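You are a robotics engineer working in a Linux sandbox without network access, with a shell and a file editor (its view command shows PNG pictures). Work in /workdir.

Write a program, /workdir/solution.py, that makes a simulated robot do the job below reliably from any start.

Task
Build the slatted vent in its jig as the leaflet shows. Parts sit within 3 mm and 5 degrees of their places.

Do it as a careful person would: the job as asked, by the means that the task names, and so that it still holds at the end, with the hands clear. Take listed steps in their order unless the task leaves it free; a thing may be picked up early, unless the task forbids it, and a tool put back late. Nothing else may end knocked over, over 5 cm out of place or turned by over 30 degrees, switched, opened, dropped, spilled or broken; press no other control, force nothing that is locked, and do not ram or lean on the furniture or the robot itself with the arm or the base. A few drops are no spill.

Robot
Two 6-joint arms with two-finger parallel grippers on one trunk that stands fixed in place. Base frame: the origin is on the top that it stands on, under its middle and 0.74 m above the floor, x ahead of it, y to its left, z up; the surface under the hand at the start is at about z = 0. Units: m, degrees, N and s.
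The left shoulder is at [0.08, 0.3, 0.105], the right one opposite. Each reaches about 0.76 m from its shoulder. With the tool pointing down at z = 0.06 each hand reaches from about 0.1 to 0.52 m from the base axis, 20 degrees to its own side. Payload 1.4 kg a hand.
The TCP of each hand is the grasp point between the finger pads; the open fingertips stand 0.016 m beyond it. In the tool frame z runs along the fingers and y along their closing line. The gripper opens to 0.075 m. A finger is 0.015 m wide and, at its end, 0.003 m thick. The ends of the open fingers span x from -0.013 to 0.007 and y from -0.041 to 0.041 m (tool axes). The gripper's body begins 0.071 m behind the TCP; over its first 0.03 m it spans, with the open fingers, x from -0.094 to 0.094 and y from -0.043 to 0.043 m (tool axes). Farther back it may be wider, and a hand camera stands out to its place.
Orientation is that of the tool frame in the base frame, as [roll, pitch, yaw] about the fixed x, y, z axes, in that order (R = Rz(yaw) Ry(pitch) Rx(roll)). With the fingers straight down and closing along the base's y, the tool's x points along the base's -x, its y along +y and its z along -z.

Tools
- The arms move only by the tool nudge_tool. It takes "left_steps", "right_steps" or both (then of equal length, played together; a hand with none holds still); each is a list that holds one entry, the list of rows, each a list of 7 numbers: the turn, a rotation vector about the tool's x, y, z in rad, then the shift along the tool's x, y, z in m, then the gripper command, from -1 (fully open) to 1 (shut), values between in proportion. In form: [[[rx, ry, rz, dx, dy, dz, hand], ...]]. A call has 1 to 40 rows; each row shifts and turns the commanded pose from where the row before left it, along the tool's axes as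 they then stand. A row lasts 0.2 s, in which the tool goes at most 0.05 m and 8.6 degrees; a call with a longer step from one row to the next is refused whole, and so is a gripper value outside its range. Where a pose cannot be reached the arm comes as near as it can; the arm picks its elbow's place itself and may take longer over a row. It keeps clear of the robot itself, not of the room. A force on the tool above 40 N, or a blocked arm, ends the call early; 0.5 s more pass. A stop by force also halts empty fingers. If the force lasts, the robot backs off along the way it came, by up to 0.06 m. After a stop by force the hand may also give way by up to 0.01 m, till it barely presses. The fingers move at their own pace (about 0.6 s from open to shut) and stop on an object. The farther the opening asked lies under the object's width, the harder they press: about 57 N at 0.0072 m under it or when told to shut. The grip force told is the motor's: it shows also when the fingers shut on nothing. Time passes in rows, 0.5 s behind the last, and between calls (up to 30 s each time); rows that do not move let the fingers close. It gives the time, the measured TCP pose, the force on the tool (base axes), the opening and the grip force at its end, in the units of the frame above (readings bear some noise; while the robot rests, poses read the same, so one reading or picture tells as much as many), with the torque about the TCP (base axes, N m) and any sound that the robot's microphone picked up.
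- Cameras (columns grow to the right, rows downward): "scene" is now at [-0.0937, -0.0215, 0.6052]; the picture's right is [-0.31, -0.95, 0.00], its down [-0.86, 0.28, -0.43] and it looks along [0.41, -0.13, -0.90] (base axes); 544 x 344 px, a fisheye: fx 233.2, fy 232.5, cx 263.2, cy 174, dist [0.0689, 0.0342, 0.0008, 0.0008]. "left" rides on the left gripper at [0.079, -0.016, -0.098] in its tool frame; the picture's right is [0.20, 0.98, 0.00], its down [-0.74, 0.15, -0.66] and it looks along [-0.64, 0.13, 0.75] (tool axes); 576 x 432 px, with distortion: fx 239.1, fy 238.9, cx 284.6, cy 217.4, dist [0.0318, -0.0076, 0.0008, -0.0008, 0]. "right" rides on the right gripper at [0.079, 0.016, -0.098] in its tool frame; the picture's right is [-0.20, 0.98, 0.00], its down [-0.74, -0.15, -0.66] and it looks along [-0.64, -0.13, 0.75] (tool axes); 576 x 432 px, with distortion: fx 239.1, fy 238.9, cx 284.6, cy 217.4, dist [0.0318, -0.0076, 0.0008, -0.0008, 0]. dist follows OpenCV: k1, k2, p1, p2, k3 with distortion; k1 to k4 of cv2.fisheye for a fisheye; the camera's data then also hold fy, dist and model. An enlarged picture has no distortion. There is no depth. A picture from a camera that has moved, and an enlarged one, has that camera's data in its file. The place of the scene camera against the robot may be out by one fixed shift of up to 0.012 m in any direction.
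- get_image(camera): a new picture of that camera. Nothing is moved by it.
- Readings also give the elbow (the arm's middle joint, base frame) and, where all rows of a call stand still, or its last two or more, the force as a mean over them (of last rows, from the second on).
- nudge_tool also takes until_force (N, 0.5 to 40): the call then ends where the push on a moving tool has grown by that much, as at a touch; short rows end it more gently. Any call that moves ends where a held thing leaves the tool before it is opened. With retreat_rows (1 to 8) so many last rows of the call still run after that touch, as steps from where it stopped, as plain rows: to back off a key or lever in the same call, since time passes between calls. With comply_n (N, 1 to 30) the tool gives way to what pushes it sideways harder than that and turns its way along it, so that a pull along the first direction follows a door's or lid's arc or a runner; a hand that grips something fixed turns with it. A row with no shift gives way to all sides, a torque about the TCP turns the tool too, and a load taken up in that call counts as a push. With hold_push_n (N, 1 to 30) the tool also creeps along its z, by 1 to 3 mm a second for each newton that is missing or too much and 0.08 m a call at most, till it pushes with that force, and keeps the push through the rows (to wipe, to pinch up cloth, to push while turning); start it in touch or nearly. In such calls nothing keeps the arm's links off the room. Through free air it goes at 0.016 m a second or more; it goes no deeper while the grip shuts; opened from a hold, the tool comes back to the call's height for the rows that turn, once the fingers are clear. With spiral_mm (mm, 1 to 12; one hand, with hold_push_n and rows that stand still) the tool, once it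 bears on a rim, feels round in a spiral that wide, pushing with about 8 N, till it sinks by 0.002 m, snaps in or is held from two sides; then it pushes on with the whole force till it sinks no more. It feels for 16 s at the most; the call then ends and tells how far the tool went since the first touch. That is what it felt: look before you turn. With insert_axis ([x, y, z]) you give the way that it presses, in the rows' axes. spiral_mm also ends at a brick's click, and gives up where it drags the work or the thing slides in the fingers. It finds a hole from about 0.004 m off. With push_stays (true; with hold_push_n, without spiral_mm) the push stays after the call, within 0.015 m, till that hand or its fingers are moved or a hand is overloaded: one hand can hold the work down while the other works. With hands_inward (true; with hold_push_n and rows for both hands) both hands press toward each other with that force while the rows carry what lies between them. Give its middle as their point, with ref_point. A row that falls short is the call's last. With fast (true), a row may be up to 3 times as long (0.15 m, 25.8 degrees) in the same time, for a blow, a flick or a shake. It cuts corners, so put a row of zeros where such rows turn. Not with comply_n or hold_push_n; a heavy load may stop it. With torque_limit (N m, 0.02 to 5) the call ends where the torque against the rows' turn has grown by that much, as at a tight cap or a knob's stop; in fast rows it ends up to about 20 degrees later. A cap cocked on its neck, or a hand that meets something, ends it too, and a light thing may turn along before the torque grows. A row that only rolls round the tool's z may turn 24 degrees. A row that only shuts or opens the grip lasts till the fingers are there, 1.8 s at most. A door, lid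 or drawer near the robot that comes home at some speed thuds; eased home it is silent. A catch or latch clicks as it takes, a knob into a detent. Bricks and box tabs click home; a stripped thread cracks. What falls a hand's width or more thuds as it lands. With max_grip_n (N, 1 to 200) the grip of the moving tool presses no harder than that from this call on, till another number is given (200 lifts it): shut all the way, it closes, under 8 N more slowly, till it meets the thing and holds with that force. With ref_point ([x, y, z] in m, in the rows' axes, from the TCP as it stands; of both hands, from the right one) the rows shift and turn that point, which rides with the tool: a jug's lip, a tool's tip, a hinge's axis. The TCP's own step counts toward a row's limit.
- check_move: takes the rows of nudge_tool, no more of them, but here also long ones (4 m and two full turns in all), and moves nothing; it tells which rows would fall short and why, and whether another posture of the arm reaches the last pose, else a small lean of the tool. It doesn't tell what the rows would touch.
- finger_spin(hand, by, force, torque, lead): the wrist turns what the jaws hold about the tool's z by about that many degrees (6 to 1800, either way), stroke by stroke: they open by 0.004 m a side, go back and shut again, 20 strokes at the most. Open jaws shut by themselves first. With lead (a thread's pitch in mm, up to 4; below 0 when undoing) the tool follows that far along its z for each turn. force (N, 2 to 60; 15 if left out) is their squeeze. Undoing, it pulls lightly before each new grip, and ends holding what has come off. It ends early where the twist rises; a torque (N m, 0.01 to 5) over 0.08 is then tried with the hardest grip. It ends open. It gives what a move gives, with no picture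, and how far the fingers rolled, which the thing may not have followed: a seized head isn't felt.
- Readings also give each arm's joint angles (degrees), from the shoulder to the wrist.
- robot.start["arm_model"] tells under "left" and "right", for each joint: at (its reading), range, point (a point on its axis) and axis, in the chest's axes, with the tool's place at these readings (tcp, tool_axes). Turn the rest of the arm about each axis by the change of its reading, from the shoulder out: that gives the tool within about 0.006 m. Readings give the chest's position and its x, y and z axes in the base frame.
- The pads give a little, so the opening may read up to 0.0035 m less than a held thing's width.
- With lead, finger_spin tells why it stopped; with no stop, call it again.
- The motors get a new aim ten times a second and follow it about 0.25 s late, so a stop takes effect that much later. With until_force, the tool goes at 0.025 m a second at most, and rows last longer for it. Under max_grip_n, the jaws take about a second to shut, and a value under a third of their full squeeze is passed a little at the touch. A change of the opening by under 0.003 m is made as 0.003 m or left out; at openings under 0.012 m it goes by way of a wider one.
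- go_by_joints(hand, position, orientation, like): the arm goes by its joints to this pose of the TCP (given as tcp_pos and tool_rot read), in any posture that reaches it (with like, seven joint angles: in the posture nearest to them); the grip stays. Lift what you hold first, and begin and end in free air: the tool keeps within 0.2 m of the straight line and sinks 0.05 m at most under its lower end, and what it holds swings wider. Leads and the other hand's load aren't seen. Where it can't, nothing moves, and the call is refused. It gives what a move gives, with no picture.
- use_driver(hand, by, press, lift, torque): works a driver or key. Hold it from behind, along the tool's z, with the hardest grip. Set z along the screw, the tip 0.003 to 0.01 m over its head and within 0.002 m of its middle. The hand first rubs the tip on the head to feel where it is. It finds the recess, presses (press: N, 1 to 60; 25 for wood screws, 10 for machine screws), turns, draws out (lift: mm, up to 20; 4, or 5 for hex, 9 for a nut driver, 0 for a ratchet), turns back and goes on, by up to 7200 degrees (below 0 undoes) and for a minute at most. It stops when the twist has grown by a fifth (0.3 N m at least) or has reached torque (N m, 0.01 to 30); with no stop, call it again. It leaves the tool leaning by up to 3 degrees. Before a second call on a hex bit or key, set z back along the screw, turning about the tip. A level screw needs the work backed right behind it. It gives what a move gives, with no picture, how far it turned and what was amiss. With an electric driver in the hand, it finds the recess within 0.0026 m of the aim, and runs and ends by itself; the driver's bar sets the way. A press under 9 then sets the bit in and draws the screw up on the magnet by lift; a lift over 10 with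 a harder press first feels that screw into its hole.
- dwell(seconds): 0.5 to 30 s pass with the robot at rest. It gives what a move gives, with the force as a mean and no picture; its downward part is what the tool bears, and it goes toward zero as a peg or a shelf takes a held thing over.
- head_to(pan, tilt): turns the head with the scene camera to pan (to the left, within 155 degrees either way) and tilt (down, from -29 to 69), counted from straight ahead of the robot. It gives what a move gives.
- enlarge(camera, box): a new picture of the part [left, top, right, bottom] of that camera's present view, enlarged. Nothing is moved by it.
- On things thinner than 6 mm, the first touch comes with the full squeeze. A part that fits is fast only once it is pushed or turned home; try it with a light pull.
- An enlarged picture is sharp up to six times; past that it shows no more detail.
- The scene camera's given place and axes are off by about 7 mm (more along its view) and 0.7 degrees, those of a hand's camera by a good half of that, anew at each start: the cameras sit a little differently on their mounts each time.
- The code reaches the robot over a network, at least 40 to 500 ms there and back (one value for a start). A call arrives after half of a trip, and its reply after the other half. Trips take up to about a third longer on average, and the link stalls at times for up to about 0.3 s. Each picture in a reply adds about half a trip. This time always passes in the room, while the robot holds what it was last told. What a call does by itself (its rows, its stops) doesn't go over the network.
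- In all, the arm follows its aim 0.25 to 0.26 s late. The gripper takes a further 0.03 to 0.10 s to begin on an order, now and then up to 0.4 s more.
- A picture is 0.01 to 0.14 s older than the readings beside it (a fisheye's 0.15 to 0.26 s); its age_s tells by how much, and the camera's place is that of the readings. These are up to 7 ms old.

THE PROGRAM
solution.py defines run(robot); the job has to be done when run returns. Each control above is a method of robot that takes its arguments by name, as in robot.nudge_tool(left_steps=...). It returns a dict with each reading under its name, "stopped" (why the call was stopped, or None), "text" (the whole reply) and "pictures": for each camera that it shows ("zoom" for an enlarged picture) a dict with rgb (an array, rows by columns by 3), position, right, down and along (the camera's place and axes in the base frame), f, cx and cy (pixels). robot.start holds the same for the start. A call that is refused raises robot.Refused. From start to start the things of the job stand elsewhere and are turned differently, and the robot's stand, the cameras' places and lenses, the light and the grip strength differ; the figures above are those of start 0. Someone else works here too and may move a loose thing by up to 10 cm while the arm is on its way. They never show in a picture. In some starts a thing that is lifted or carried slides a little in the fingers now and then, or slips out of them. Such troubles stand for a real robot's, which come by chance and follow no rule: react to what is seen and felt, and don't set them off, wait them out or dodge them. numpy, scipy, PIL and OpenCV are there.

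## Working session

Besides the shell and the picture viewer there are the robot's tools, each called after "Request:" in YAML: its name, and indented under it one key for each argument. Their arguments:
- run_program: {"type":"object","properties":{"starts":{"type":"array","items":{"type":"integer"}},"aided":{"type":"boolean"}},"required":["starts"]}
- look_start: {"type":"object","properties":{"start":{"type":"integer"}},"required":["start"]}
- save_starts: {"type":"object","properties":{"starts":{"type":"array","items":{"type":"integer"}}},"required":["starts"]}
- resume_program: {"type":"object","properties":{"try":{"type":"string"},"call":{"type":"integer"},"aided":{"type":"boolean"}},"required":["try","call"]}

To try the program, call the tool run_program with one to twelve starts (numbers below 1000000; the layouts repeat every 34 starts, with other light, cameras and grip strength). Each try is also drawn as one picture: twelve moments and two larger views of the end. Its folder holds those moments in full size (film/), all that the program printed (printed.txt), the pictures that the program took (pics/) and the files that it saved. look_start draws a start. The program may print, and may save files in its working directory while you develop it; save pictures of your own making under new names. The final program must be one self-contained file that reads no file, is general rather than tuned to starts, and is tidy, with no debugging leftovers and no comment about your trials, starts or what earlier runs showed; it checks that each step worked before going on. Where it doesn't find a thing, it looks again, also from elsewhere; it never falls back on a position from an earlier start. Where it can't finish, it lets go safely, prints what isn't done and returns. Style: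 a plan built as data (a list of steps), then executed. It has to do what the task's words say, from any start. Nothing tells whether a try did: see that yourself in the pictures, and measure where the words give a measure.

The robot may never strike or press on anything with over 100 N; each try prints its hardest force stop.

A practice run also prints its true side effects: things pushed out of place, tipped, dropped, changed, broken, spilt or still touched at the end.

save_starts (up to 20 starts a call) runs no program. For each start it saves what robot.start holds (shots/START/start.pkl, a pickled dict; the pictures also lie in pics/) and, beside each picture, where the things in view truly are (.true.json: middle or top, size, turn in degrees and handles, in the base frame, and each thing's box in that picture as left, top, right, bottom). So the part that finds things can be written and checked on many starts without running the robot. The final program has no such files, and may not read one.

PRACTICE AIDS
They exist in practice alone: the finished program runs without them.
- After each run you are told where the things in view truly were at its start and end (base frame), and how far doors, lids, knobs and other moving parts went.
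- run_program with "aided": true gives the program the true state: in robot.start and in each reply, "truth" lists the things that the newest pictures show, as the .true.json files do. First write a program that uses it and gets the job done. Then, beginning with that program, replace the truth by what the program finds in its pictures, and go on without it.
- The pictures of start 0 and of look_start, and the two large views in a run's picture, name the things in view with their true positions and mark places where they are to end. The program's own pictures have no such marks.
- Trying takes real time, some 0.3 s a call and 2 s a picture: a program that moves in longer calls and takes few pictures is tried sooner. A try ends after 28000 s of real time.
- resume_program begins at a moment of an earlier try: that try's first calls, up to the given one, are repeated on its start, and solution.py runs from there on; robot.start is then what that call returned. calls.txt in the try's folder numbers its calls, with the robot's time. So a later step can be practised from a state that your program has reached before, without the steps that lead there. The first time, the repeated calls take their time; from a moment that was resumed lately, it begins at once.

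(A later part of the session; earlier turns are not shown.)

```bash
cd /workdir && cat src/c_see.py
```

```text
# ---------------------------------------------------------------- seeing

class Frame:
    """A pose in a parent frame, with the covariance of what is known about it."""

    def __init__(self, T, parent=None, cov=None):
        self.T, self.parent = T, parent
        self.cov = spread(0, 0) if cov is None else cov

    @property
    def world(self):
        return self.T if self.parent is None else self.parent.world @ self.T

    def chain(self):
        return [self] + (self.parent.chain() if self.parent else [])


class Body(Frame):
    """A shape at a frame. One that is not exact only hides what lies behind it."""

    def __init__(self, name, shape, T, parent=None, cov=None, exact=True):
        super().__init__(T, parent, cov)
        self.name, self.shape, self.exact = name, shape, exact

    def corners(self):
        return apply(self.world, self.shape.corners)


class Part(Body):
    """A part of the kit. While it is adrift, its pose is known only roughly and each look searches for it."""

    def __init__(self, kind, T, parent=None, cov=None):
        super().__init__(kind.name, kind.shape, T, parent, cov)
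        self.kind = kind
        self.is_adrift = self.was_missed = False
        self.grips, self.stand_out, self.presses = [], 0.0, 0

    def attach(self, parent, cov):
        """Makes the part ride on another frame (None: on the bench), where it now is."""
        self.T = self.world if parent is None else inv(parent.world) @ self.world
        self.parent, self.cov = parent, cov


class View:
    """A picture and the frame of the camera that took it (x right, y down, z ahead)."""

    def __init__(self, picture, camera):
        self.camera = camera
        self.rgb = cv2.GaussianBlur(picture["rgb"].astype(np.float32), (0, 0), 0.7)
        self.size = np.array(self.rgb.shape[1::-1])
        self.lens = {key: value for key, value in picture.items() if key != "rgb"}

    def pixels_of(self, points):
        return project(self.lens, apply(inv(self.camera.world), points))

    def inside(self, pixels, margin=0):
        return ((pixels >= margin) & (pixels <= self.size - 1 - margin)).all(-1)


def camera_pose(picture):
    """The pose that the robot gives for a picture's camera."""
    axes = np.c_[picture["right"], picture["down"], picture["along"]]
    return pose(picture["position"], Rotation.from_matrix(axes).as_matrix())


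def project(lens, points):
    """Pixels of points given in the camera's axes."""
    xy = points[..., :2] / np.maximum(points[..., 2:], 1e-3)
    r2 = np.minimum((xy ** 2).sum(-1, keepdims=True), 1e4) + 1e-12
    if lens.get("model") == "fisheye":
        angle = np.arctan(np.sqrt(r2))
        xy = xy * angle * np.polyval(np.r_[lens["dist"][::-1], 1], angle ** 2) / np.sqrt(r2)
    elif lens.get("model") == "radial":
        k1, k2, p1, p2, k3 = lens["dist"]
        r2 = np.minimum(r2, 3.0)
        x, y = xy[..., :1], xy[..., 1:]
        xy = xy * (1 + r2 * (k1 + r2 * (k2 + r2 * k3))) + np.concatenate(
            [2 * p1 * x * y + p2 * (r2 + 2 * x * x), p1 * (r2 + 2 * y * y) + 2 * p2 * x * y], -1)
    return xy * [lens["f"], lens.get("fy", lens["f"])] + [lens["cx"], lens["cy"]] + PIXEL_SHIFT


PIXEL_SHIFT = -0.5


def sample(image, pixels):
    """The image's values at any array of pixel positions."""
    flat = pixels.reshape(-1, 2).astype(np.float32)
    padded = np.r_[flat, np.zeros((-len(flat) % 256, 2), np.float32)].reshape(-1, 256, 2)
    values = cv2.remap(image, padded, None, cv2.INTER_LINEAR, borderMode=cv2.BORDER_REPLICATE)
    return values.reshape(-1, *image.shape[2:])[:len(flat)].reshape(*pixels.shape[:-1], *image.shape[2:])


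def chroma(rgb):
    """Colour without brightness: red against blue, and green against both."""
    r, g, b = np.moveaxis(np.log(np.asarray(rgb, np.float32) + 12), -1, 0)
    return np.stack([r - b, 1.5 * (g - (r + b) / 2)], -1)


def first_hits(bodies, origin, rays):
    """For each ray the distance (in ray lengths) to the first body met, and that body's index."""
    nearest, which = np.full(len(rays), np.inf), np.full(len(rays), -1)
    for index, body in enumerate(bodies):
        back = inv(body.world)
        found = body.shape.cast(apply(back, origin), rays @ back[:3, :3].T)
        closer = found < nearest
        nearest[closer], which[closer] = found[closer], index
    return nearest, which


class Edges:
    """The edge samples of one body that one view should show, and the edges found near them."""

    def __init__(self, view, body, bodies, reach):
        self.view, self.body, self.reach = view, body, reach
        shape, T, C = body.shape, body.world, view.camera.world
        to_camera = inv(C) @ T
        eye = apply(inv(T), C[:3, 3])
        sight = unit(eye - shape.points)
        facing_a, facing_b = (sight * shape.side_a).sum(1), (sight * shape.side_b).sum(1)
        outline = (facing_a > 0) != (facing_b > 0)
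        evenly_lit = np.minimum(shape.side_a @ T[2, :3], shape.side_b @ T[2, :3]) > 0.4
        crease = ~shape.is_smooth & ~evenly_lit & (facing_a > 0.1) & (facing_b > 0.1)
        keep = np.where(shape.is_rim, facing_a > 0.3, outline | crease)
        local = apply(to_camera, shape.points)
        pixels = project(view.lens, local)
        keep &= (local[:, 2] > 0.03) & (np.abs(local[:, :2]).max(1) < 2 * local[:, 2]) & view.inside(pixels, 4)
        along = project(view.lens, apply(to_camera, shape.points + shape.reach)) - pixels
        index = np.flatnonzero(keep & (np.linalg.norm(along, axis=1) > 0.25))
        rays = apply(T, shape.points[index]) - C[:3, 3]
        distance = np.linalg.norm(rays, axis=1)
        clear = first_hits(bodies, C[:3, 3], rays)[0] > 1 - 0.6 * MM / distance
        index, rays, distance = index[clear], rays[clear], distance[clear]

        normal = unit(along[index]) @ [[0, 1], [-1, 0]]
        aside = unit(np.cross(rays, shape.reach[index] @ T[:3, :3].T)) * (2.5 * distance / view.lens["f"])[:, None]
        towards = project(view.lens, (rays + aside) @ C[:3, :3]) - pixels[index]
        aside *= np.sign((towards * normal).sum(1))[:, None]
        behind, ahead = (first_hits(bodies, C[:3, 3], rays + s * aside)[1] for s in (-1, 1))
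        exact = np.array([b.exact for b in bodies] + [True])
        colours = np.array([COLOURS[b.shape.colour][0][:2] for b in bodies] + [(0, 0)])
        dark = np.array([b.shape.colour == "robot" for b in bodies] + [False], int)
        usable = exact[behind] & exact[ahead]
        index, behind, ahead = index[usable], behind[usable], ahead[usable]
        self.count = len(index)
        self.points, self.pixels, self.normal = shape.points[index], pixels[index], normal[usable]
        self.is_outline = behind != ahead
        if self.count:
            inward = (project(view.lens, apply(to_camera, self.points + MM * shape.side_b[index])) - self.pixels)
            darker = np.sign((inward * self.normal).sum(1)) * shape.is_rim[index] + dark[ahead] - dark[behind]
            self._search(along[index], colours[ahead] - colours[behind], darker)

    def _search(self, along, contrast, darker):
        """Finds the likely edges across each sample: their offsets and their weights."""
        length = np.linalg.norm(along, axis=1, keepdims=True)
        taps = np.linspace(-1, 1, 5)[:, None, None] * (along * np.minimum(1, 7 / length))
        offsets = np.arange(-self.reach - 3, self.reach + 4)
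        across = self.pixels[:, None] + offsets[:, None] * self.normal[:, None]
        profile = sample(self.view.rgb, across + taps[:, :, None]).mean(0)
        slope = np.linalg.norm(profile[:, 2:] - profile[:, :-2], axis=2)
        before, here, after = slope[:, 1:-3], slope[:, 2:-2], slope[:, 3:-1]
        strength = here / (profile[:, 3:-3].mean(2) + 40)
        weight = strength ** 2 / (strength ** 2 + 0.12 ** 2)
        weight *= (here >= before) & (here > after) & self.view.inside(across[:, 3:-3], 1)

        sides = np.array([profile[:, 6:] + profile[:, 5:-1], profile[:, 1:-5] + profile[:, :-6]]) / 2
        light = sides.mean(3, keepdims=True) + 1
        change, new_hue = np.subtract(*chroma(sides)), np.subtract(*chroma(sides * light.min(0) / light))
        size = np.linalg.norm(contrast, axis=1)[:, None]
        agrees = np.einsum("nkc,nc->nk", change, contrast) / (size ** 2 + 1e-9)
        by_colour = np.where(size > 0.33, np.clip(agrees / 0.5, 0.03, 1),
                             0.7 / (1 + (np.linalg.norm(new_hue, axis=2) / 0.35) ** 4))
        by_shade = (profile[:, 5:-1] - profile[:, 1:-5]).sum(2) * darker[:, None] < 0
        weight *= np.where(darker[:, None] != 0, by_shade, by_colour)

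        exact = offsets[3:-3] + 0.5 * (before - after) / np.minimum(before - 2 * here + after, -1e-6)
        best = np.argsort(-weight, axis=1)[:, :2 + self.reach // 4]
        self.weights = np.take_along_axis(weight, best, 1)
        self.offsets = np.clip(np.take_along_axis(exact, best, 1), -self.reach - 1, self.reach + 1)

    def linearise(self, frames):
        """How far each sample has moved across its edge, and how that changes with the frames."""
        C = self.view.camera.world
        points = apply(self.body.world, self.points)
        local = apply(inv(C), points)
        probes = project(self.view.lens, local + np.r_[np.zeros((1, 3)), np.eye(3) * 1e-5][:, None])
        moved = ((probes - self.pixels) * self.normal).sum(2)
        gradient = (moved[1:] - moved[0]).T / 1e-5 @ C[:3, :3].T
        jacobian = np.zeros((self.count, 6 * len(frames)))
        for k, frame in enumerate(frames):
            sign = (frame in self.body.chain()) - (frame in self.view.camera.chain())
            if sign:
                F = frame.world
                jacobian[:, 6 * k:6 * k + 3] = sign * gradient @ F[:3, :3]
                jacobian[:, 6 * k + 3:6 * k + 6] = sign * np.cross(points - F[:3, 3], gradient) @ F[:3, :3]
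        return moved[0], jacobian

    def support(self, width=1.5):
        """For each sample, how well an edge in the picture bears it out (0 to 1)."""
        moved = self.linearise([])[0]
        return (self.weights * np.exp(-0.5 * ((self.offsets - moved[:, None]) / width) ** 2)).max(1)


class Fit:
    """Moves the given frames till the edges of the watched bodies lie on edges in the views."""

    PIXEL_NOISE = 1.5
    CLUTTER = 0.08

    def __init__(self, views, watched, bodies, frames):
        self.views, self.watched, self.bodies, self.frames = views, watched, bodies, frames
        self.prior = [frame.T.copy() for frame in frames]
        self.prior_cov = np.zeros((6 * len(frames),) * 2)
        for k, frame in enumerate(frames):
            self.prior_cov[6 * k:6 * k + 6, 6 * k:6 * k + 6] = frame.cov
        self.cov = self.prior_cov
        self.edges = []

    def run(self, reaches=(12, 5), search=False):
        for stage, reach in enumerate(reaches):
            found = [Edges(view, body, self.bodies, reach) for view in self.views for body in self.watched]
            self.edges = [e for e in found if e.count]
            if not self.edges or not self.frames:
                break
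            widths = np.geomspace(max(reach / 2.5, 1.2), 1.0, 7)
            if search and stage == 0:
                self._search(reach)
                widths = np.geomspace(3.0, 1.2, 4)
            for width in widths:
                self._improve(width)
        return self

    def _stack(self):
        moved, jacobian = zip(*[e.linearise(self.frames) for e in self.edges])
        return (np.concatenate(moved), np.vstack(jacobian),
                np.vstack([e.offsets for e in self.edges]), np.vstack([e.weights for e in self.edges]))

    def _move(self, step):
        for k, frame in enumerate(self.frames):
            frame.T = frame.T @ step_pose(step[6 * k:6 * k + 6])

    def _improve(self, width):
        moved, jacobian, offsets, weights = self._stack()
        gaps = offsets - moved[:, None]
        odds = weights * np.exp(-0.5 * (gaps / width) ** 2)
        share = odds / (odds.sum(1, keepdims=True) + self.CLUTTER) / max(width, self.PIXEL_NOISE) ** 2
        prior = np.linalg.inv(self.prior_cov)
        back = np.concatenate([step_between(f.T, T) for f, T in zip(self.frames, self.prior)])
        self.cov = np.linalg.inv(prior + jacobian.T @ (jacobian * share.sum(1)[:, None]))
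        self._move(self.cov @ (prior @ back + jacobian.T @ (share * gaps).sum(1)))

    def _search(self, reach, tries=600):
        """A wide random search, so that the fit does not settle on a neighbouring edge."""
        _, jacobian, offsets, weights = self._stack()
        some = np.linspace(0, len(offsets) - 1, min(len(offsets), 500)).astype(int)
        root = np.linalg.cholesky(self.prior_cov)
        effect, offsets, weights = jacobian[some] @ root, offsets[some], weights[some]
        grid = np.arange(-reach - 6, reach + 7)
        random = np.random.default_rng(0)
        steps = random.normal(size=(4 * tries, len(root)))
        steps[0] = 0
        scales, axes = np.linalg.eigh(effect.T @ effect / len(some))
        for width in np.geomspace(max(reach / 5, 2.5), 1.5, 6):
            table = (weights[:, :, None] * np.exp(-0.5 * ((offsets[:, :, None] - grid) / width) ** 2)).max(1)
            cells = np.clip(np.rint(steps @ effect.T).astype(int) - grid[0], 0, len(grid) - 1)
            score = table[np.arange(len(some)), cells].sum(1) - 0.5 * (steps ** 2).sum(1)
            best = steps[np.argsort(-score)[:tries // 20]]
            scatter = np.minimum(0.5, 0.5 * width / np.sqrt(np.maximum(scales, 1e-9)))
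            steps = np.repeat(best, 20, axis=0) + random.normal(size=(tries, len(root))) * scatter @ axes.T
            steps[::20] = best
        self._move(root @ best[0])

    def support(self, body=None, view=None):
        """The mean support of a body's (or all) edges, and the number of samples behind it."""
        values = [e.support() for e in self.edges if body in (None, e.body) and view in (None, e.view)]
        values = np.concatenate(values) if values else np.zeros(0)
        return (float(values.mean()) if len(values) else 0.0), len(values)

    def evidence(self, body=None):
        """The support that the edges have beyond what stray edges would give them."""
        support, count = self.support(body)
        return (support - 0.3) * count

    def cov_of(self, frame):
        k = 6 * self.frames.index(frame)
        return self.cov[k:k + 6, k:k + 6]

    def keep(self):
        """Stores the narrowed covariances in the frames."""
        for frame in self.frames:
            frame.cov = self.cov_of(frame).copy()
        return self

    def undo(self):
        for frame, T in zip(self.frames, self.prior):
            frame.T = T.copy()
```

```bash
cd /workdir && cat src/f_find.py
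```

```text
# ---------------------------------------------------------------- finding things on the bench

CELL = 2 * MM
BENCH_X, BENCH_Y = np.arange(0.04, 0.68, CELL), np.arange(-0.76, 0.76, CELL)


def on_a_top(T, mm, degrees, loose=0.01):
    """Covariance of a thing at T that may slide and turn on a level top, and rise or tip by `loose`."""
    axes = np.kron(np.eye(2), T[:3, :3].T)
    return axes @ spread((mm, mm, loose), (loose, loose, degrees)) @ axes.T


def postures(kind, lying):
    """The different ways in which a part rests with the same footprint, upright or lying."""
    tip = pose() if not lying else rot("y" if kind is DOWEL else "x", 90)
    found = []
    for flip in BOX_TURNS:
        if not any(apart(tip @ flip, other @ twin)[1] < DEG for other in found for twin in kind.twins):
            found.append(tip @ flip)
    return found


def all_postures(kind):
    return postures(kind, False) + postures(kind, True)


def posture_of(part):
    """The part's pose in the nearest level frame; of its equal turns, the part is given the one that fits."""
    twin, posture = max(itertools.product(part.kind.twins, all_postures(part.kind)),
                        key=lambda pair: round((part.world @ pair[0] @ inv(pair[1]))[2, 2], 4))
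    part.T, part.cov = part.T @ twin, spread_from(twin, part.cov)
    return posture


def is_near(kind, A, B, mm, degrees):
    """Whether two poses of a part are about the same, but for its equal turns."""
    return apart(A, B)[0] < mm * MM and any(apart(A, B @ twin)[1] < degrees * DEG for twin in kind.twins)


def look_alikes(part):
    """Every reading of a part that has the same outline: turned over or, for a jamb, its mirror image."""
    kinds = [kind for kind in KIT if np.allclose(kind.shape.high, part.shape.high)]
    return [Part(kind, part.T @ flip, part.parent, part.cov) for kind in kinds for flip in postures(kind, False)]


def best_reading(views, part, bodies):
    """Of a part's look-alikes, the one that the views bear out best, with its fit."""
    fits = [Fit(views, [other], bodies + [other], [other]).run((4,)) for other in look_alikes(part)]
    fit = max(fits, key=Fit.evidence)
    return fit.watched[0], fit


class Survey:
    """Enlarged pictures that cover the bench, and the search for things by their colour and edges."""

    FLOORS = np.array([0, JIG_TOP, (JIG_TOP + FRAME_TOP) / 2, FRAME_TOP]) * MM

    def __init__(self, views, mistaken):
        self.views, self.mistaken = views, mistaken
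        self.area = np.ones((len(BENCH_X), len(BENCH_Y)))
        features = [np.dstack([chroma(view.rgb), np.log(view.rgb.mean(2) + 12)]) for view in views]
        seen = np.concatenate([self._from_above(view, image, 0)[0][::8, ::8].reshape(-1, 3)
                               for view, image in zip(views, features)])
        seen = seen[seen.any(1)]
        blue = seen[:, 0] < np.percentile(seen[:, 0], 5) + 0.2
        bench = np.median(seen[blue], axis=0)
        self.odds = []
        for image in features:
            odds = {colour: np.exp(-0.5 * (((image - bench - mean) / sd) ** 2).sum(2)).astype(np.float32)
                    for colour, (mean, sd) in COLOURS.items()}
            total = sum(odds.values()) + 1e-4
            self.odds.append({colour: value / total for colour, value in odds.items()})

    @staticmethod
    def _from_above(view, image, height):
        """An image laid out over the bench's cells at a height, and which cells it covers."""
        C = view.camera.world
        ahead = C[:2, 3] + C[:2, 2] * (height - C[2, 3]) / C[2, 2]
        points = np.c_[ahead + box(both(0.05), both(0.05), [0])[:, :2], np.full(4, height)]
        cells = (points[:, 1::-1] - (BENCH_Y[0], BENCH_X[0])) / CELL
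        warp = cv2.getPerspectiveTransform(np.float32(view.pixels_of(points)), np.float32(cells))
        return [cv2.warpPerspective(np.float32(layer), warp, (len(BENCH_Y), len(BENCH_X)))
                for layer in (image, np.ones(image.shape[:2]))]

    def keep_to_bench(self, jig):
        """Leaves the shelves and what lies beside the bench out of the search."""
        x, y = BENCH_X[:, None] - jig.T[0, 3], BENCH_Y - jig.T[1, 3]
        self.area = (x < BENCH_AREA[0]) & (y > BENCH_AREA[1]) & (y < BENCH_AREA[2])

    def _plan(self, masks, height):
        layers, covers = zip(*[self._from_above(view, mask, height) for view, mask in zip(self.views, masks)])
        return np.float32(sum(layers) / np.maximum(sum(covers), 1) * self.area)

    def _masks(self, colours, known):
        """Where each view shows the colours; what known things cover counts neither for nor against."""
        masks = [sum(odds[colour] for colour in colours) for odds in self.odds]
        for view, mask in zip(self.views, masks):
            for body in known:
                if apply(inv(view.camera.world), body.corners())[:, 2].min() > 0.02:
                    outline = cv2.convexHull(np.int32(np.rint(view.pixels_of(body.corners()))))
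                    cover = cv2.fillConvexPoly(np.zeros(mask.shape, np.uint8), outline, 1) > 0
                    mask[cover] = np.minimum(mask[cover], 0.35) if body.shape.colour in colours else np.maximum(mask[cover], 0.35)
        return masks

    def footprints(self, colours, size, floor, known, count):
        """The likeliest places (x, y, yaw) of a block of these colours and this size, standing on a floor."""
        masks = self._masks(colours, known)
        plan = np.min([self._plan(masks, floor + share * size[2]) for share in (0.1, 0.5, 0.95)], axis=0)
        rows, columns = np.nonzero(cv2.blur(plan, (3, 3)) > 0.55)
        if not len(rows):
            return []
        filled = np.c_[columns, rows, np.ones(len(rows))]
        inner = np.maximum(np.rint(size[:2] / CELL).astype(int) - 1, 1) // 2 * 2 + 1
        outer = inner + 8
        peaks = []
        for yaw in np.arange(0, 180, np.clip(0.6 / size[:2].max(), 2.5, 8)):
            spin = cv2.getRotationMatrix2D((0, 0), -yaw, 1)
            spin[:, 2] = 12 - (filled @ spin.T).min(0)
            turned = cv2.warpAffine(plan, spin, tuple(int(end) + 12 for end in (filled @ spin.T).max(0)))
            within, around = (cv2.boxFilter(turned, -1, tuple(k[::-1].tolist()), normalize=False) for k in (inner, outer))
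            score = within / inner.prod() - 0.6 * (around - within) / (outer.prod() - inner.prod())
            rows, columns = np.nonzero((score > 0.3) & (score == cv2.dilate(score, np.ones((7, 7), np.uint8))))
            cells = np.c_[columns, rows, np.ones(len(rows))] @ cv2.invertAffineTransform(spin).T
            peaks += [(score[r, c], BENCH_X[0] + CELL * v, BENCH_Y[0] + CELL * u, yaw)
                      for r, c, (u, v) in zip(rows, columns, cells)]
        places = []
        for _, x, y, yaw in sorted(peaks, reverse=True):
            if len(places) < count and all(np.hypot(x - p, y - q) + abs((yaw - r + 90) % 180 - 90) * DEG * size[:2].max() / 2
                                           > 0.02 for p, q, r in places):
                places.append((x, y, yaw))
        return places

    def find_fixture(self, name, shape, known, holder=None, camera=None):
        """A fixture and the parts that a holder offers, or None. With camera, that frame is fitted too."""
        colours = [shape.colour] + ([holder.kind.shape.colour] if holder else [])
        fits = []
        for x, y, yaw in self.footprints(colours, shape.high - shape.low, 0, known, 5):
            T = pose((x, y, 0)) @ rot("z", (yaw + 90) % 180 - 90)
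            fixture = Body(name, shape, T, cov=on_a_top(T, 8, 2))
            things = [fixture] + [Part(holder.kind, place, fixture) for place in (holder.places if holder else [])]
            fits.append(Fit(self.views, things, known + things, [fixture]).run((24, 8, 4), search=True))
        fit = max(fits, key=Fit.evidence, default=None)
        if fit and camera:
            fit = Fit(self.views, fit.watched, fit.bodies, fit.frames + [camera]).run((10, 4))
        if fit is None or fit.support()[0] < 0.36:
            return None
        fit.watched[0].cov = on_a_top(fit.watched[0].T, 1, 0.4)
        return fit.watched

    def find_part(self, kind, known, may_have_fallen):
        """The best borne-out part of a kind that is not among the known things, or None.

        It stands upright on the bench or, if it may have fallen, lies on any side and on top of anything.
        """
        size = kind.shape.size_in(pose())
        standing = [pose((x, y, size[2] / 2)) @ rot("z", yaw)
                    for x, y, yaw in self.footprints([kind.shape.colour], size, 0, known, 6)]
        found = [self._confirm(Part(kind, T, cov=on_a_top(T, 4, 3)), known) for T in standing]
        for T in self._fallen_poses(kind, known, standing) if may_have_fallen else []:
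            part = Part(kind, T, cov=spread(4, (7, 3, 3) if kind is not DOWEL else 6))
            part.is_adrift = True
            found.append(self._confirm(part, known))
        return max(filter(None, found), key=lambda entry: entry[0], default=(0, None))[1]

    def _fallen_poses(self, kind, known, tried):
        poses = list(tried)
        for lying, floor in itertools.product((False, True), self.FLOORS):
            posture = postures(kind, lying)[0]
            size = kind.shape.size_in(posture)
            for x, y, yaw in self.footprints([kind.shape.colour], size, floor, known, 3):
                T = self._at_rest(kind, pose((x, y, floor + size[2] / 2)) @ rot("z", yaw) @ posture, posture, known)
                if T is not None and not any(is_near(kind, T, other, 5, 5) for other in poses):
                    poses.append(T)
        return poses[len(tried):]

    def _at_rest(self, kind, T, posture, known):
        """How a part that is seen at T would rest on the known things; None if that is not at about this height."""
        middle, along, size = T[:3, 3], (T @ inv(posture))[:3, 0], kind.shape.size_in(posture)
        level = pose(middle) @ rot("z", np.arctan2(along[1], along[0]) / DEG)
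        grid = box(*[np.linspace(-half, half, int(half / 0.003) + 2) for half in size[:2] / 2 - MM], [0])
        sky = middle * (1, 1, 0) + 5 * UP
        tops = 5 * (1 - np.minimum(first_hits([body for body in known if body.exact], sky,
                                              apply(level, grid) * (1, 1, 0) - sky)[0], 1))
        height, *slopes = linprog([1, 0, 0], -np.c_[np.ones(len(grid)), grid[:, :2]], -tops, bounds=(None, None)).x
        rest = level @ rot("y", -np.arctan(slopes[0]) / DEG) @ rot("x", np.arctan(slopes[1]) / DEG)
        rise, sight = height + size[2] / 2 / rest[2, 2] - middle[2], middle - self.views[0].camera.world[:3, 3]
        return shifted(rest, sight * rise / sight[2]) @ posture if abs(rise) < 0.014 else None

    def _confirm(self, guess, known):
        """Fits a guess; gives its score and the part, or None if the views do not bear it out."""
        if Fit(self.views, [guess], known + [guess], [guess]).run((14, 5), search=True).support()[0] < 0.25:
            return None
        part, fit = best_reading(self.views, guess, known)
        score = fit.support()[0] - 0.08 * sum(other.kind is part.kind and is_near(part.kind, other.T, part.T, 8, 8)
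                                              for other in self.mistaken)
        if part.kind is not guess.kind or score < 0.45 or not self.fills(part, known):
            return None
        if not guess.is_adrift:
            part.cov = on_a_top(part.T, 1.5, 0.6, 0.05)
            return score, part
        part.is_adrift, part.cov = True, 4 * fit.cov_of(part) + spread(1.5, 1.5)
        posture = posture_of(part)
        rest = self._at_rest(part.kind, part.T, posture, known)
        if rest is None or not is_near(part.kind, rest, part.T, 6, 9):
            return score - 0.1, part
        part.T = rest
        return score - 0.03, part

    def fills(self, part, known):
        """Whether the part's colour shows where the part should, and no known thing takes its place."""
        inner = apply(part.world, 0.7 * part.shape.points[::4])
        if Obstacles(known).distances(inner).min() < -1.5 * MM:
            return False
        values = []
        for view, odds in zip(self.views, self.odds):
            eye, pixels = view.camera.world[:3, 3], view.pixels_of(inner)
            shown = view.inside(pixels) & (first_hits(known, eye, inner - eye)[0] > 1)
            values += list(sample(odds[part.shape.colour] + odds["holder"] * (part.shape.colour == "pine"), pixels)[shown])
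        return len(values) > 10 and np.mean(values) > 0.6

    def find_leaflet(self, jig):
        """The leaflet that leans behind the jig, by the line of its foot; or None."""
        paper = cv2.blur(self._plan(self._masks(["paper"], []), 0), (3, 5)) > 0.7
        paper &= (BENCH_X > jig.T[0, 3] + 0.12)[:, None] & (np.abs(BENCH_Y - jig.T[1, 3]) < 0.3)
        columns = np.flatnonzero(paper.any(0))
        if len(columns) < 50:
            return None
        xs, ys = BENCH_X[paper[:, columns].argmax(0)] - 4 * MM, BENCH_Y[columns] - np.median(BENCH_Y[columns])
        lines = [(np.percentile(xs - slope * ys, 15), slope) for slope in np.linspace(-0.3, 0.3, 41)]
        x, slope = max(lines, key=lambda line: (np.abs(xs - line[0] - line[1] * ys) < 3 * MM).sum())
        T = pose((x, np.median(BENCH_Y[columns]), 0)) @ rot("z", -np.arctan(slope) / DEG) @ rot("y", LEAFLET_LEAN)
        return Body("leaflet", LEAFLET, T, exact=False)


class Obstacles:
    """The boxes round some bodies, for clearance checks."""

    def __init__(self, bodies):
        middles = [body.world @ pose((body.shape.low + body.shape.high) / 2) for body in bodies]
        self.back = np.array([inv(T) for T in middles]).reshape(-1, 4, 4)
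        self.halves = np.array([(body.shape.high - body.shape.low) / 2 for body in bodies]).reshape(-1, 1, 3)

    def distances(self, points, floor=True):
        """Each point's distance from the nearest box or from the bench (0.03 at most); negative inside."""
        middle = (points.min(0) + points.max(0)) / 2
        radius = np.linalg.norm(points - middle, axis=1).max()
        beyond = np.abs(self.back[:, :3, :3] @ middle + self.back[:, :3, 3]) - self.halves[:, 0]
        near = np.linalg.norm(np.maximum(beyond, 0), axis=1) < radius + 0.03
        back = self.back[near]
        beyond = np.abs(points @ back[:, :3, :3].transpose(0, 2, 1) + back[:, None, :3, 3]) - self.halves[near]
        distance = np.sqrt((np.maximum(beyond, 0) ** 2).sum(2)) + np.minimum(beyond.max(2), 0)
        return np.minimum(distance.min(0, initial=0.03), points[:, 2] if floor else 0.03)
```

```bash
cd /workdir && cat src/d_kin.py src/e_arm.py src/g_plan.py
```

```text
# ---------------------------------------------------------------- the arm's geometry

ARM_BASE = {"left": np.array([0.06, 0.3, 0.105]), "right": np.array([0.06, -0.3, 0.105])}
LINKS = np.array([[0, 0, 0], [0.02, 0, 0], [0, 0, 0.264], [-0.06, 0, 0.245], [0, 0, 0.074], [0, 0, 0]])
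ELBOW_KINK = np.arctan2(LINKS[3, 0], LINKS[3, 2])
JOINT_AXES = np.eye(3)[[2, 1, 1, 1, 0, 2]]
WRIST_TO_TCP = np.array([0.044, 0, 0.1663])
JOINT_LOW = np.array([-148, -88, 2, -88, -88, -118]) * DEG
JOINT_HIGH = np.array([148, 118, 175, 88, 88, 118]) * DEG


def link_poses(hand, joints):
    """The frames of the six links and of the tool."""
    T, frames = pose(ARM_BASE[hand]), []
    for link, axis, angle in zip(LINKS, JOINT_AXES, joints):
        T = T @ pose(link, turn(axis * angle))
        frames.append(T)
    return frames + [T @ pose(WRIST_TO_TCP)]


def tool_pose(hand, joints):
    return link_poses(hand, joints)[-1]


def jacobian_of(hand, joints):
    """The tool's step, in its own axes, for a turn of each joint."""
    *links, tool = link_poses(hand, joints)
    axes = np.array([link[:3, :3] @ axis for link, axis in zip(links, JOINT_AXES)])
    levers = tool[:3, 3] - np.array([link[:3, 3] for link in links])
    return np.c_[np.cross(axes, levers) @ tool[:3, :3], axes @ tool[:3, :3]].T


def room_of(joints):
    """How far the joints are from their nearest limit (rad); a nearly straight elbow counts as one."""
    bend = joints[2] + ELBOW_KINK
    return min((joints - JOINT_LOW).min(), (JOINT_HIGH - joints).min(), (bend - 20 * DEG) / 3)


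def solve_joints(hand, T):
    """The elbow-up joint angles for a tool pose; out of reach, the elbow is straight."""
    wrist = T[:3, 3] - T[:3, :3] @ WRIST_TO_TCP - ARM_BASE[hand]
    swing = np.arctan2(wrist[1], wrist[0])
    R = turn((0, 0, -swing)) @ T[:3, :3]
    pitch = np.arctan2(R[0, 2], R[2, 2]) % (2 * np.pi)
    side = -np.arcsin(np.clip(R[1, 2], -1, 1))
    roll = np.arctan2(R[1, 0], R[1, 1])
    out = np.hypot(*wrist[:2]) - LINKS[1, 0] - LINKS[4, 2] * np.sin(pitch)
    up = wrist[2] - LINKS[4, 2] * np.cos(pitch)
    upper, fore = LINKS[2, 2], np.linalg.norm(LINKS[3])
    cosine = (out ** 2 + up ** 2 - upper ** 2 - fore ** 2) / (2 * upper * fore)
    bend = np.arccos(np.clip(cosine, -1, 1))
    shoulder = np.arctan2(out, up) - np.arctan2(fore * np.sin(bend), upper + fore * np.cos(bend))
    elbow = bend - ELBOW_KINK
    return np.array([swing, shoulder, elbow, pitch - shoulder - elbow, side, roll])


def pointing_down(position, heading, lean=0.0, side=0.0):
    """A tool pose: the camera looks along the heading, and the fingers lean ahead and aside (degrees)."""
    return pose(position) @ rot("z", heading) @ rot("x", side) @ rot("y", 180 - lean)


# ---------------------------------------------------------------- one arm

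class Setback(Exception):
    """A move or a check did not go as planned."""


class Arm:
    """An arm, with what has been learnt of its sag and of the errors of its readings.

    The readings are off by two angles a joint (a lasting one and one that changes with posture) and by
    a shift of the base. A Kalman filter takes these from the hand camera's fits.
    """

    ERROR_SPREAD = np.r_[np.full(6, 2.0 * DEG), np.full(6, 0.3 * DEG), np.array([10, 10, 2]) * MM]
    BACKLASH = np.array([0.12, 0.08, 0.08, 0.08, 0.1, 0.06]) * DEG
    FRICTION = np.array([0.35, 1.2, 0.7, 0.6, 0.6, 0.6]) * DEG
    PARKED = np.array([115, 12, 92, 62, 0, 0]) * DEG
    ALL = np.ones(6, bool)
    FINE = np.array([True, False, False, True, True, True])
    SHOULDER = np.array([False, True, False, False, False, False])

    def __init__(self, robot, hand):
        self.robot, self.hand = robot, hand
        self.parked = self.PARKED * ([1, 1, 1, 1, 1, 1] if hand == "left" else [-1, 1, 1, 1, 1, 1])
        self.errors, self.error_cov = np.zeros(15), np.diag(self.ERROR_SPREAD ** 2)
        self.sag = np.zeros(6)
        read = self._pose_in(robot.start)
        self.joints = solve_joints(hand, read)
        self.command, self.in_step = self.joints.copy(), False
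        self.asked_opening = FULL_OPENING
        self.tool = Frame(read)
        self.camera = Frame(inv(read) @ camera_pose(robot.start["pictures"][hand]), self.tool, spread((3, 3, 5), 0.5))
        self.fingers = [Body("finger", shape, pose(), self.tool, exact=False) for shape in FINGERS[hand]]
        self.links = [Body("link", shape, pose(), exact=False) for shape in LINK_SHAPES]
        rigid = [PALM, camera_shape(self.camera.T)]
        self.bodies = self.fingers + self.links + [Body("hand", shape, pose(), self.tool, exact=False) for shape in rigid]
        self.held, self.way_back, self.rigid = None, None, rigid
        skins = [shape.points[::2] for shape in FINGERS[hand] + rigid]
        self.skin = np.vstack(skins)
        self.skin_spread = np.repeat([[0, -0.5, 0], [0, 0.5, 0], [0, 0, 0], [0, 0, 0]], list(map(len, skins)), axis=0)
        self.skin_margin = 2 * MM + 0.035 * np.linalg.norm(self.skin - FINGERTIP, axis=1)
        self._take(robot.start)

    # -- where the arm truly is

    def _pose_in(self, reply):
        angles = reply[self.hand + "_tool_rot"]
        return pose(reply[self.hand + "_tcp_pos"], Rotation.from_euler("xyz", angles, degrees=True).as_matrix())

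    def _take(self, reply):
        self.opening = reply[self.hand + "_width"]
        for finger, side in zip(self.fingers, (-1, 1)):
            finger.T = pose((0, side * self.opening / 2, 0))
        self._track(self._pose_in(reply))

    def _track(self, read):
        joints = solve_joints(self.hand, read)
        kept = np.ones(15)
        kept[6:12] = np.exp(-np.linalg.norm(joints - self.joints) / (90 * DEG))
        self.errors *= kept
        self.error_cov = self.error_cov * np.outer(kept, kept) + np.diag((1 - kept ** 2) * self.ERROR_SPREAD ** 2)
        self.joints = joints
        self._place_bodies()

    def _place_bodies(self):
        self.tool.T = self.pose_at(self.joints)
        for body, T in zip(self.links, link_poses(self.hand, self.joints + self.offsets)):
            body.T = T
        turns = jacobian_of(self.hand, self.joints + self.offsets)
        self._effect = np.c_[turns, turns, np.r_[self.tool.T[:3, :3].T, np.zeros((3, 3))]]
        self.tool.cov = (self._effect @ self.error_cov @ self._effect.T + (turns * self.BACKLASH ** 2) @ turns.T
                         + spread(0.3, 0.05))
        self._expected = self.tool.T.copy(), self.tool.cov.copy()

    @property
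    def offsets(self):
        return self.errors[:6] + self.errors[6:12]

    def pose_at(self, joints):
        """The tool's true pose when the joints read as given."""
        return shifted(tool_pose(self.hand, joints + self.offsets), self.errors[12:])

    def joints_for(self, T):
        """What the joints read when the tool is truly at T."""
        return solve_joints(self.hand, shifted(T, -self.errors[12:])) - self.offsets

    def learn(self):
        """Takes over the pose and covariance that a fit has left in the tool's frame."""
        T, cov = self._expected
        gain = self.error_cov @ self._effect.T @ np.linalg.inv(cov)
        self.errors += gain @ step_between(T, self.tool.T)
        self.error_cov -= gain @ (cov - self.tool.cov) @ gain.T
        self.errors[6:12] += self.joints_for(self.tool.T) - self.joints
        self._place_bodies()

    def view(self):
        return View(self.robot.get_image(camera=self.hand)["pictures"][self.hand], self.camera)

    def plain_view(self):
        """A view from the hand's camera without the distortion of its lens."""
        picture = self.robot.enlarge(camera=self.hand, box=[0, 0, *self.robot.start["pictures"][self.hand]["rgb"].shape[1::-1]])
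        return View(picture["pictures"]["zoom"], self.camera)

    def calibrate_camera(self):
        """Finds how the camera sits on the hand from the look of the fingers at three openings."""
        for finger in self.fingers:
            finger.exact = True
        for opening in (FULL_OPENING, 0.04, 0.016):
            self.set_opening(opening)
            Fit([self.view()], self.fingers, self.bodies, [self.camera]).run((16, 6), search=True).keep()
        for finger in self.fingers:
            finger.exact = False

    def clearance(self, joints, opening, obstacles):
        """How far hand and arm keep from the obstacles at these readings, beyond their safety margins."""
        *links, tool = [shifted(T, self.errors[12:]) for T in link_poses(self.hand, joints + self.offsets)]
        hand = obstacles.distances(apply(tool, self.skin + self.skin_spread * opening)) - self.skin_margin
        arm = obstacles.distances(np.vstack([apply(links[k], LINK_SHAPES[k].points) for k in (2, 3)])) - 8 * MM
        return min(hand.min(), arm.min())

    def gap_to(self, other, T, opening, other_opening):
        """How far this hand keeps from the other one, whose tool is at T in this tool's frame."""
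        points = apply(T, other.skin + other.skin_spread * other_opening)
        fingers = [shape.depth(points - (0, side * opening / 2, 0)) for shape, side in zip(FINGERS[self.hand], (-1, 1))]
        return (np.min(fingers + [shape.depth(points) for shape in self.rigid], axis=0) - other.skin_margin).min()

    @property
    def is_parked(self):
        return np.abs(self.joints - self.parked).max() < 6 * DEG

    @property
    def has_load(self):
        return self.held is not None and self.opening > self.held.shape.size_in(self.held.grips[0])[1] - 4 * MM

    # -- moving

    def send(self, commands):
        """Commands the given joint angles, one set to a row."""
        grip = float(np.clip(1 - 2 * self.asked_opening / FULL_OPENING, -1, 1))
        rows, last = [], self.command
        for joints in np.clip(commands, JOINT_LOW, JOINT_HIGH):
            A, B = tool_pose(self.hand, last), tool_pose(self.hand, joints)
            count = int((np.array(apart(A, B)) / (0.048, 8.4 * DEG)).max()) + 1
            poses = [blend(A, B, k / count) for k in range(count + 1)]
            rows += [[*np.roll(step_between(P, Q), 3).tolist(), grip] for P, Q in zip(poses, poses[1:])]
            last = joints
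        for first in range(0, len(rows), 40):
            reply = self.robot.nudge_tool(**{self.hand + "_steps": [rows[first:first + 40]]})
            self._take(reply)
            if reply["stopped"]:
                self.command, self.in_step = self.joints - self.sag, False
                raise Setback(f"the {self.hand} arm was stopped ({reply['stopped']})")
        self.command = last

    def _ramp(self, path, pace):
        """Commands that lead through the given readings, ahead by each joint's friction; pace is m a row."""
        path = np.array([self.joints] + list(path))
        lengths = [max(np.linalg.norm(self.pose_at(a)[:3, 3] - self.pose_at(b)[:3, 3]), 0.2 * np.abs(a - b).max())
                   for a, b in zip(path, path[1:])]
        marks = np.r_[0, np.cumsum(lengths)]
        share = np.linspace(0, 1, int(1.2 * marks[-1] / pace) + 2)
        along = marks[-1] * (share - 0.25 * np.sin(2 * np.pi * share) / (2 * np.pi))
        aims = np.array([np.interp(along, marks, column) for column in path.T]).T
        way, commands = np.zeros(6), []
        for before, aim in zip(aims, aims[1:]):
            way = np.clip(way + (aim - before) / (0.3 * DEG), -1, 1)
            commands.append(aim - self.sag + way * self.FRICTION)
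        return commands

    def follow(self, path, pace):
        """Keeps close to a path, as is needed among or against other things."""
        commands = self._ramp(path, pace)
        self.send(commands + commands[-1:] * 2 + [path[-1] - self.sag])

    def go(self, path, pace=0.025):
        """Goes along a path through free air, and settles on its end."""
        self.settle(path[-1], self.ALL, self._ramp(path[:-1] + [path[-1] - DEG], pace))

    def settle(self, joints, free, lead_in=None):
        """Brings the free joints onto the given readings, always from below, for so they stop most evenly."""
        commands = [np.where(free, joints - self.sag + way * self.FRICTION + back * DEG, self.command)
                    for way, back in ((-1, -1), (-1, -1), (1, -0.5), (1, 0), (1, 0), (0, 0))]
        self.send(lead_in + commands[1:] if lead_in else commands)
        trust = np.where(self.FINE, 0.3, 0.6) if lead_in else 0.7 * free
        self.sag += trust * np.clip(self.joints - joints, -DEG, DEG)

    def line(self, T, start=None):
        """The joint readings along a straight way of the tool to T."""
        start = self.tool.T if start is None else start
        count = int(np.ceil(apart(start, T)[0] / 0.012)) + 1
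        return [self.joints_for(blend(start, T, (k + 1) / count)) for k in range(count)]

    def relax(self):
        """Commands the joints to stay where they are, so that the hand no longer presses."""
        self.send([self.joints - self.sag] * 2)

    def landing(self, T, points, free):
        """The readings that bring the tool's given points nearest over their places at T, with the free joints alone."""
        wanted = apply(T, points)

        def misses(change):
            there = self.pose_at(self.joints + change * free)
            gaps = apply(there, points) - wanted
            level = gaps[:, 2].mean()
            return np.r_[(gaps * (1, 1, 0.12)).ravel() / np.sqrt(len(points)), level,
                         0.01 * step_between(there, T)[3:], 1e-3 * change] / MM

        joints = self.joints + least_squares(misses, np.zeros(6), method="lm", x_scale=DEG, xtol=1e-4).x * free
        return joints, np.linalg.norm((apply(self.pose_at(joints), points) - wanted)[:, :2], axis=1).max()

    def aim(self, look, tool, points, tolerance):
        """Steers by sight till the shoulder alone would bring the hand to tool(); gives its reading there."""
        for turns_left in range(5, -1, -1):
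            look()
            joints, miss = self.landing(tool(), points(), self.SHOULDER)
            if miss < tolerance or not turns_left:
                return joints[1]
            self.settle(self.landing(tool(), points(), self.SHOULDER | self.FINE)[0], self.FINE)

    def lower(self, shoulder, pace=0.003):
        """Lowers the tool with the shoulder joint alone, towards the given reading."""
        start = max(self.command[1], self.joints[1] - self.sag[1] + self.FRICTION[1])
        count = int(abs(shoulder - self.joints[1]) * self.lever(self.joints) / pace) + 2
        angles = np.linspace(start, start + shoulder - self.joints[1], count)
        self.send([np.where(self.SHOULDER, angle, self.command) for angle in np.r_[angles, angles[-1], angles[-1]]])

    def lever(self, joints):
        """How far the tool sinks for each radian of the shoulder joint."""
        return -self.pose_at(joints)[2, :3] @ jacobian_of(self.hand, joints + self.offsets)[:3, 1]

    def raised(self, joints, height):
        """The readings after the shoulder alone has raised the tool by about that height."""
        return joints - self.SHOULDER * height / self.lever(joints)

    def wiggle(self, joints, size):
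        """Swings the wrist about the given readings, by up to that many degrees beyond its friction."""
        phase = np.linspace(0, 1, 25)[:, None]
        swing = np.sqrt(np.sin(np.pi * phase).clip(0)) * np.sin(2 * np.pi * phase * [0, 0, 0, 4, 5, 3])
        middle = np.where(self.FINE, joints - self.sag, self.command)
        self.send(middle + swing * (self.FRICTION + size * DEG))

    def set_opening(self, opening):
        self.asked_opening = min(opening, FULL_OPENING)
        self.send([self.command] * 3)

    def fall_in_step(self):
        """Shakes the friction out of the joints, so that they read as they are commanded."""
        swing = np.array([0.8, 1.8, 1.3, 1.2, 1.2, 1.1]) * DEG
        self.send([self.command + swing * (-1) ** k * (1.3 - k / 22) for k in range(24)] + [self.command] * 3)
        self.command, self.sag, self.in_step = self.joints.copy(), np.zeros(6), True


# ---------------------------------------------------------------- the plan

# A step seats one part; its figures are in the jig's axes, in mm and degrees.
#   home     the part's place
#   way_out  leads from there to where the part first meets its guides
#   way_in   shifts and tilts from home: where the part is set on, and how it is then worked in
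#   nestle   the side to which it is held while it goes home, so as to leave room for later parts
#   anchors  points on earlier parts that take it
Step = namedtuple("Step", "name kind home way_out way_in nestle anchors")
LEVEL = (0, 0, 0)


def step(name, kind, place, facing, way_out, anchors=(), way_in=None, nestle=(0, 0, 0)):
    poses = [inv(facing) @ step_pose(np.r_[np.array(shift) * MM, np.array(tilt) * DEG]) @ facing
             for shift, tilt in way_in or [(way_out, LEVEL)]]
    return Step(name, kind, pose(np.array(place) * MM) @ facing, np.array(way_out) * MM, poses, np.array(nestle) * MM,
                [(host, np.array(point) * MM) for host, point in anchors])


ALONG, ACROSS, SLANT = rot("z", -90), pose(), rot("x", 45)
SIDES = {"near": -1, "far": 1}
ENDS = {"left": 1, "right": -1}
UP_THE_SLANT = unit((0, -1, 1))
CORNER_FIRST = [((0, -2.5, 10.4), (-1.5, -4, 0)), ((-4, 2, 6), (-1.5, -4, 0)), ((-1.5, 1.5, -2), LEVEL)]
DOWN_THE_SLANT = [(UP_THE_SLANT * SLAT_SLIDE, LEVEL), (UP_THE_SLANT * (SLAT_SLIDE - 12), LEVEL)]


def on_jambs(y):
    return [(f"{side} jamb", (sign * JAMB_X, y, FRAME_TOP)) for side, sign in SIDES.items()]


def on_dowels(sides, ends):
    return [(f"{side} {end} dowel", (SIDES[side] * JAMB_X, ENDS[end] * DOWEL_Y, FRAME_TOP + 11))
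            for side in sides for end in ends]


PLAN = (
    [step(kind.name, kind, (sign * JAMB_X, 0, 35), ALONG, (0, 0, JIG_TOP - GROOVE_FLOOR), way_in=CORNER_FIRST)
     for kind, sign in ((NEAR_JAMB, -1), (FAR_JAMB, 1))]
    + [step(f"{end} end board", BOARD, (0, sign * BOARD_Y, 35), ACROSS, (0, 0, 46), on_jambs(sign * BOARD_Y))
       for end, sign in ENDS.items()]
    + [step(f"slat {k + 1}", SLAT, (0, mouth + 19.7, 38.3), SLANT, UP_THE_SLANT * SLAT_SLIDE, on_jambs(mouth),
            way_in=DOWN_THE_SLANT) for k, mouth in enumerate(SLAT_MOUTHS)]
    + [step(f"{side} {end} dowel", DOWEL, (x * JAMB_X, y * DOWEL_Y, FRAME_TOP + 19 - DOWEL_SLIDE), ACROSS,
            (0, 0, DOWEL_SLIDE), [(f"{side} jamb", (x * JAMB_X, y * DOWEL_Y, FRAME_TOP))])
       for end, y in ENDS.items() for side, x in SIDES.items()]
    + [step(f"{side} long facing", LONG_FACING, (sign * JAMB_X, 0, FRAME_TOP + 6), ALONG, (0, 0, 38 - DOWEL_SLIDE),
            on_dowels([side], ENDS), nestle=(sign * 2, 0, 0)) for side, sign in SIDES.items()]
    + [step(f"{end} short facing", SHORT_FACING, (0, sign * DOWEL_Y, FRAME_TOP + 6), ACROSS, (0, 0, 32 - DOWEL_SLIDE),
            on_dowels(SIDES, [end]), nestle=(0, sign * 3, 0)) for end, sign in ENDS.items()])
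STEPS = {entry.name: entry for entry in PLAN}


def interim_step(kind, home, drop):
    """A step that lets a part down by `drop` into a place outside the frame."""
    return Step(f"{kind.name} to be put aside", kind, home, drop * UP, [inv(home) @ shifted(home, drop * UP)], 0 * UP, [])
```

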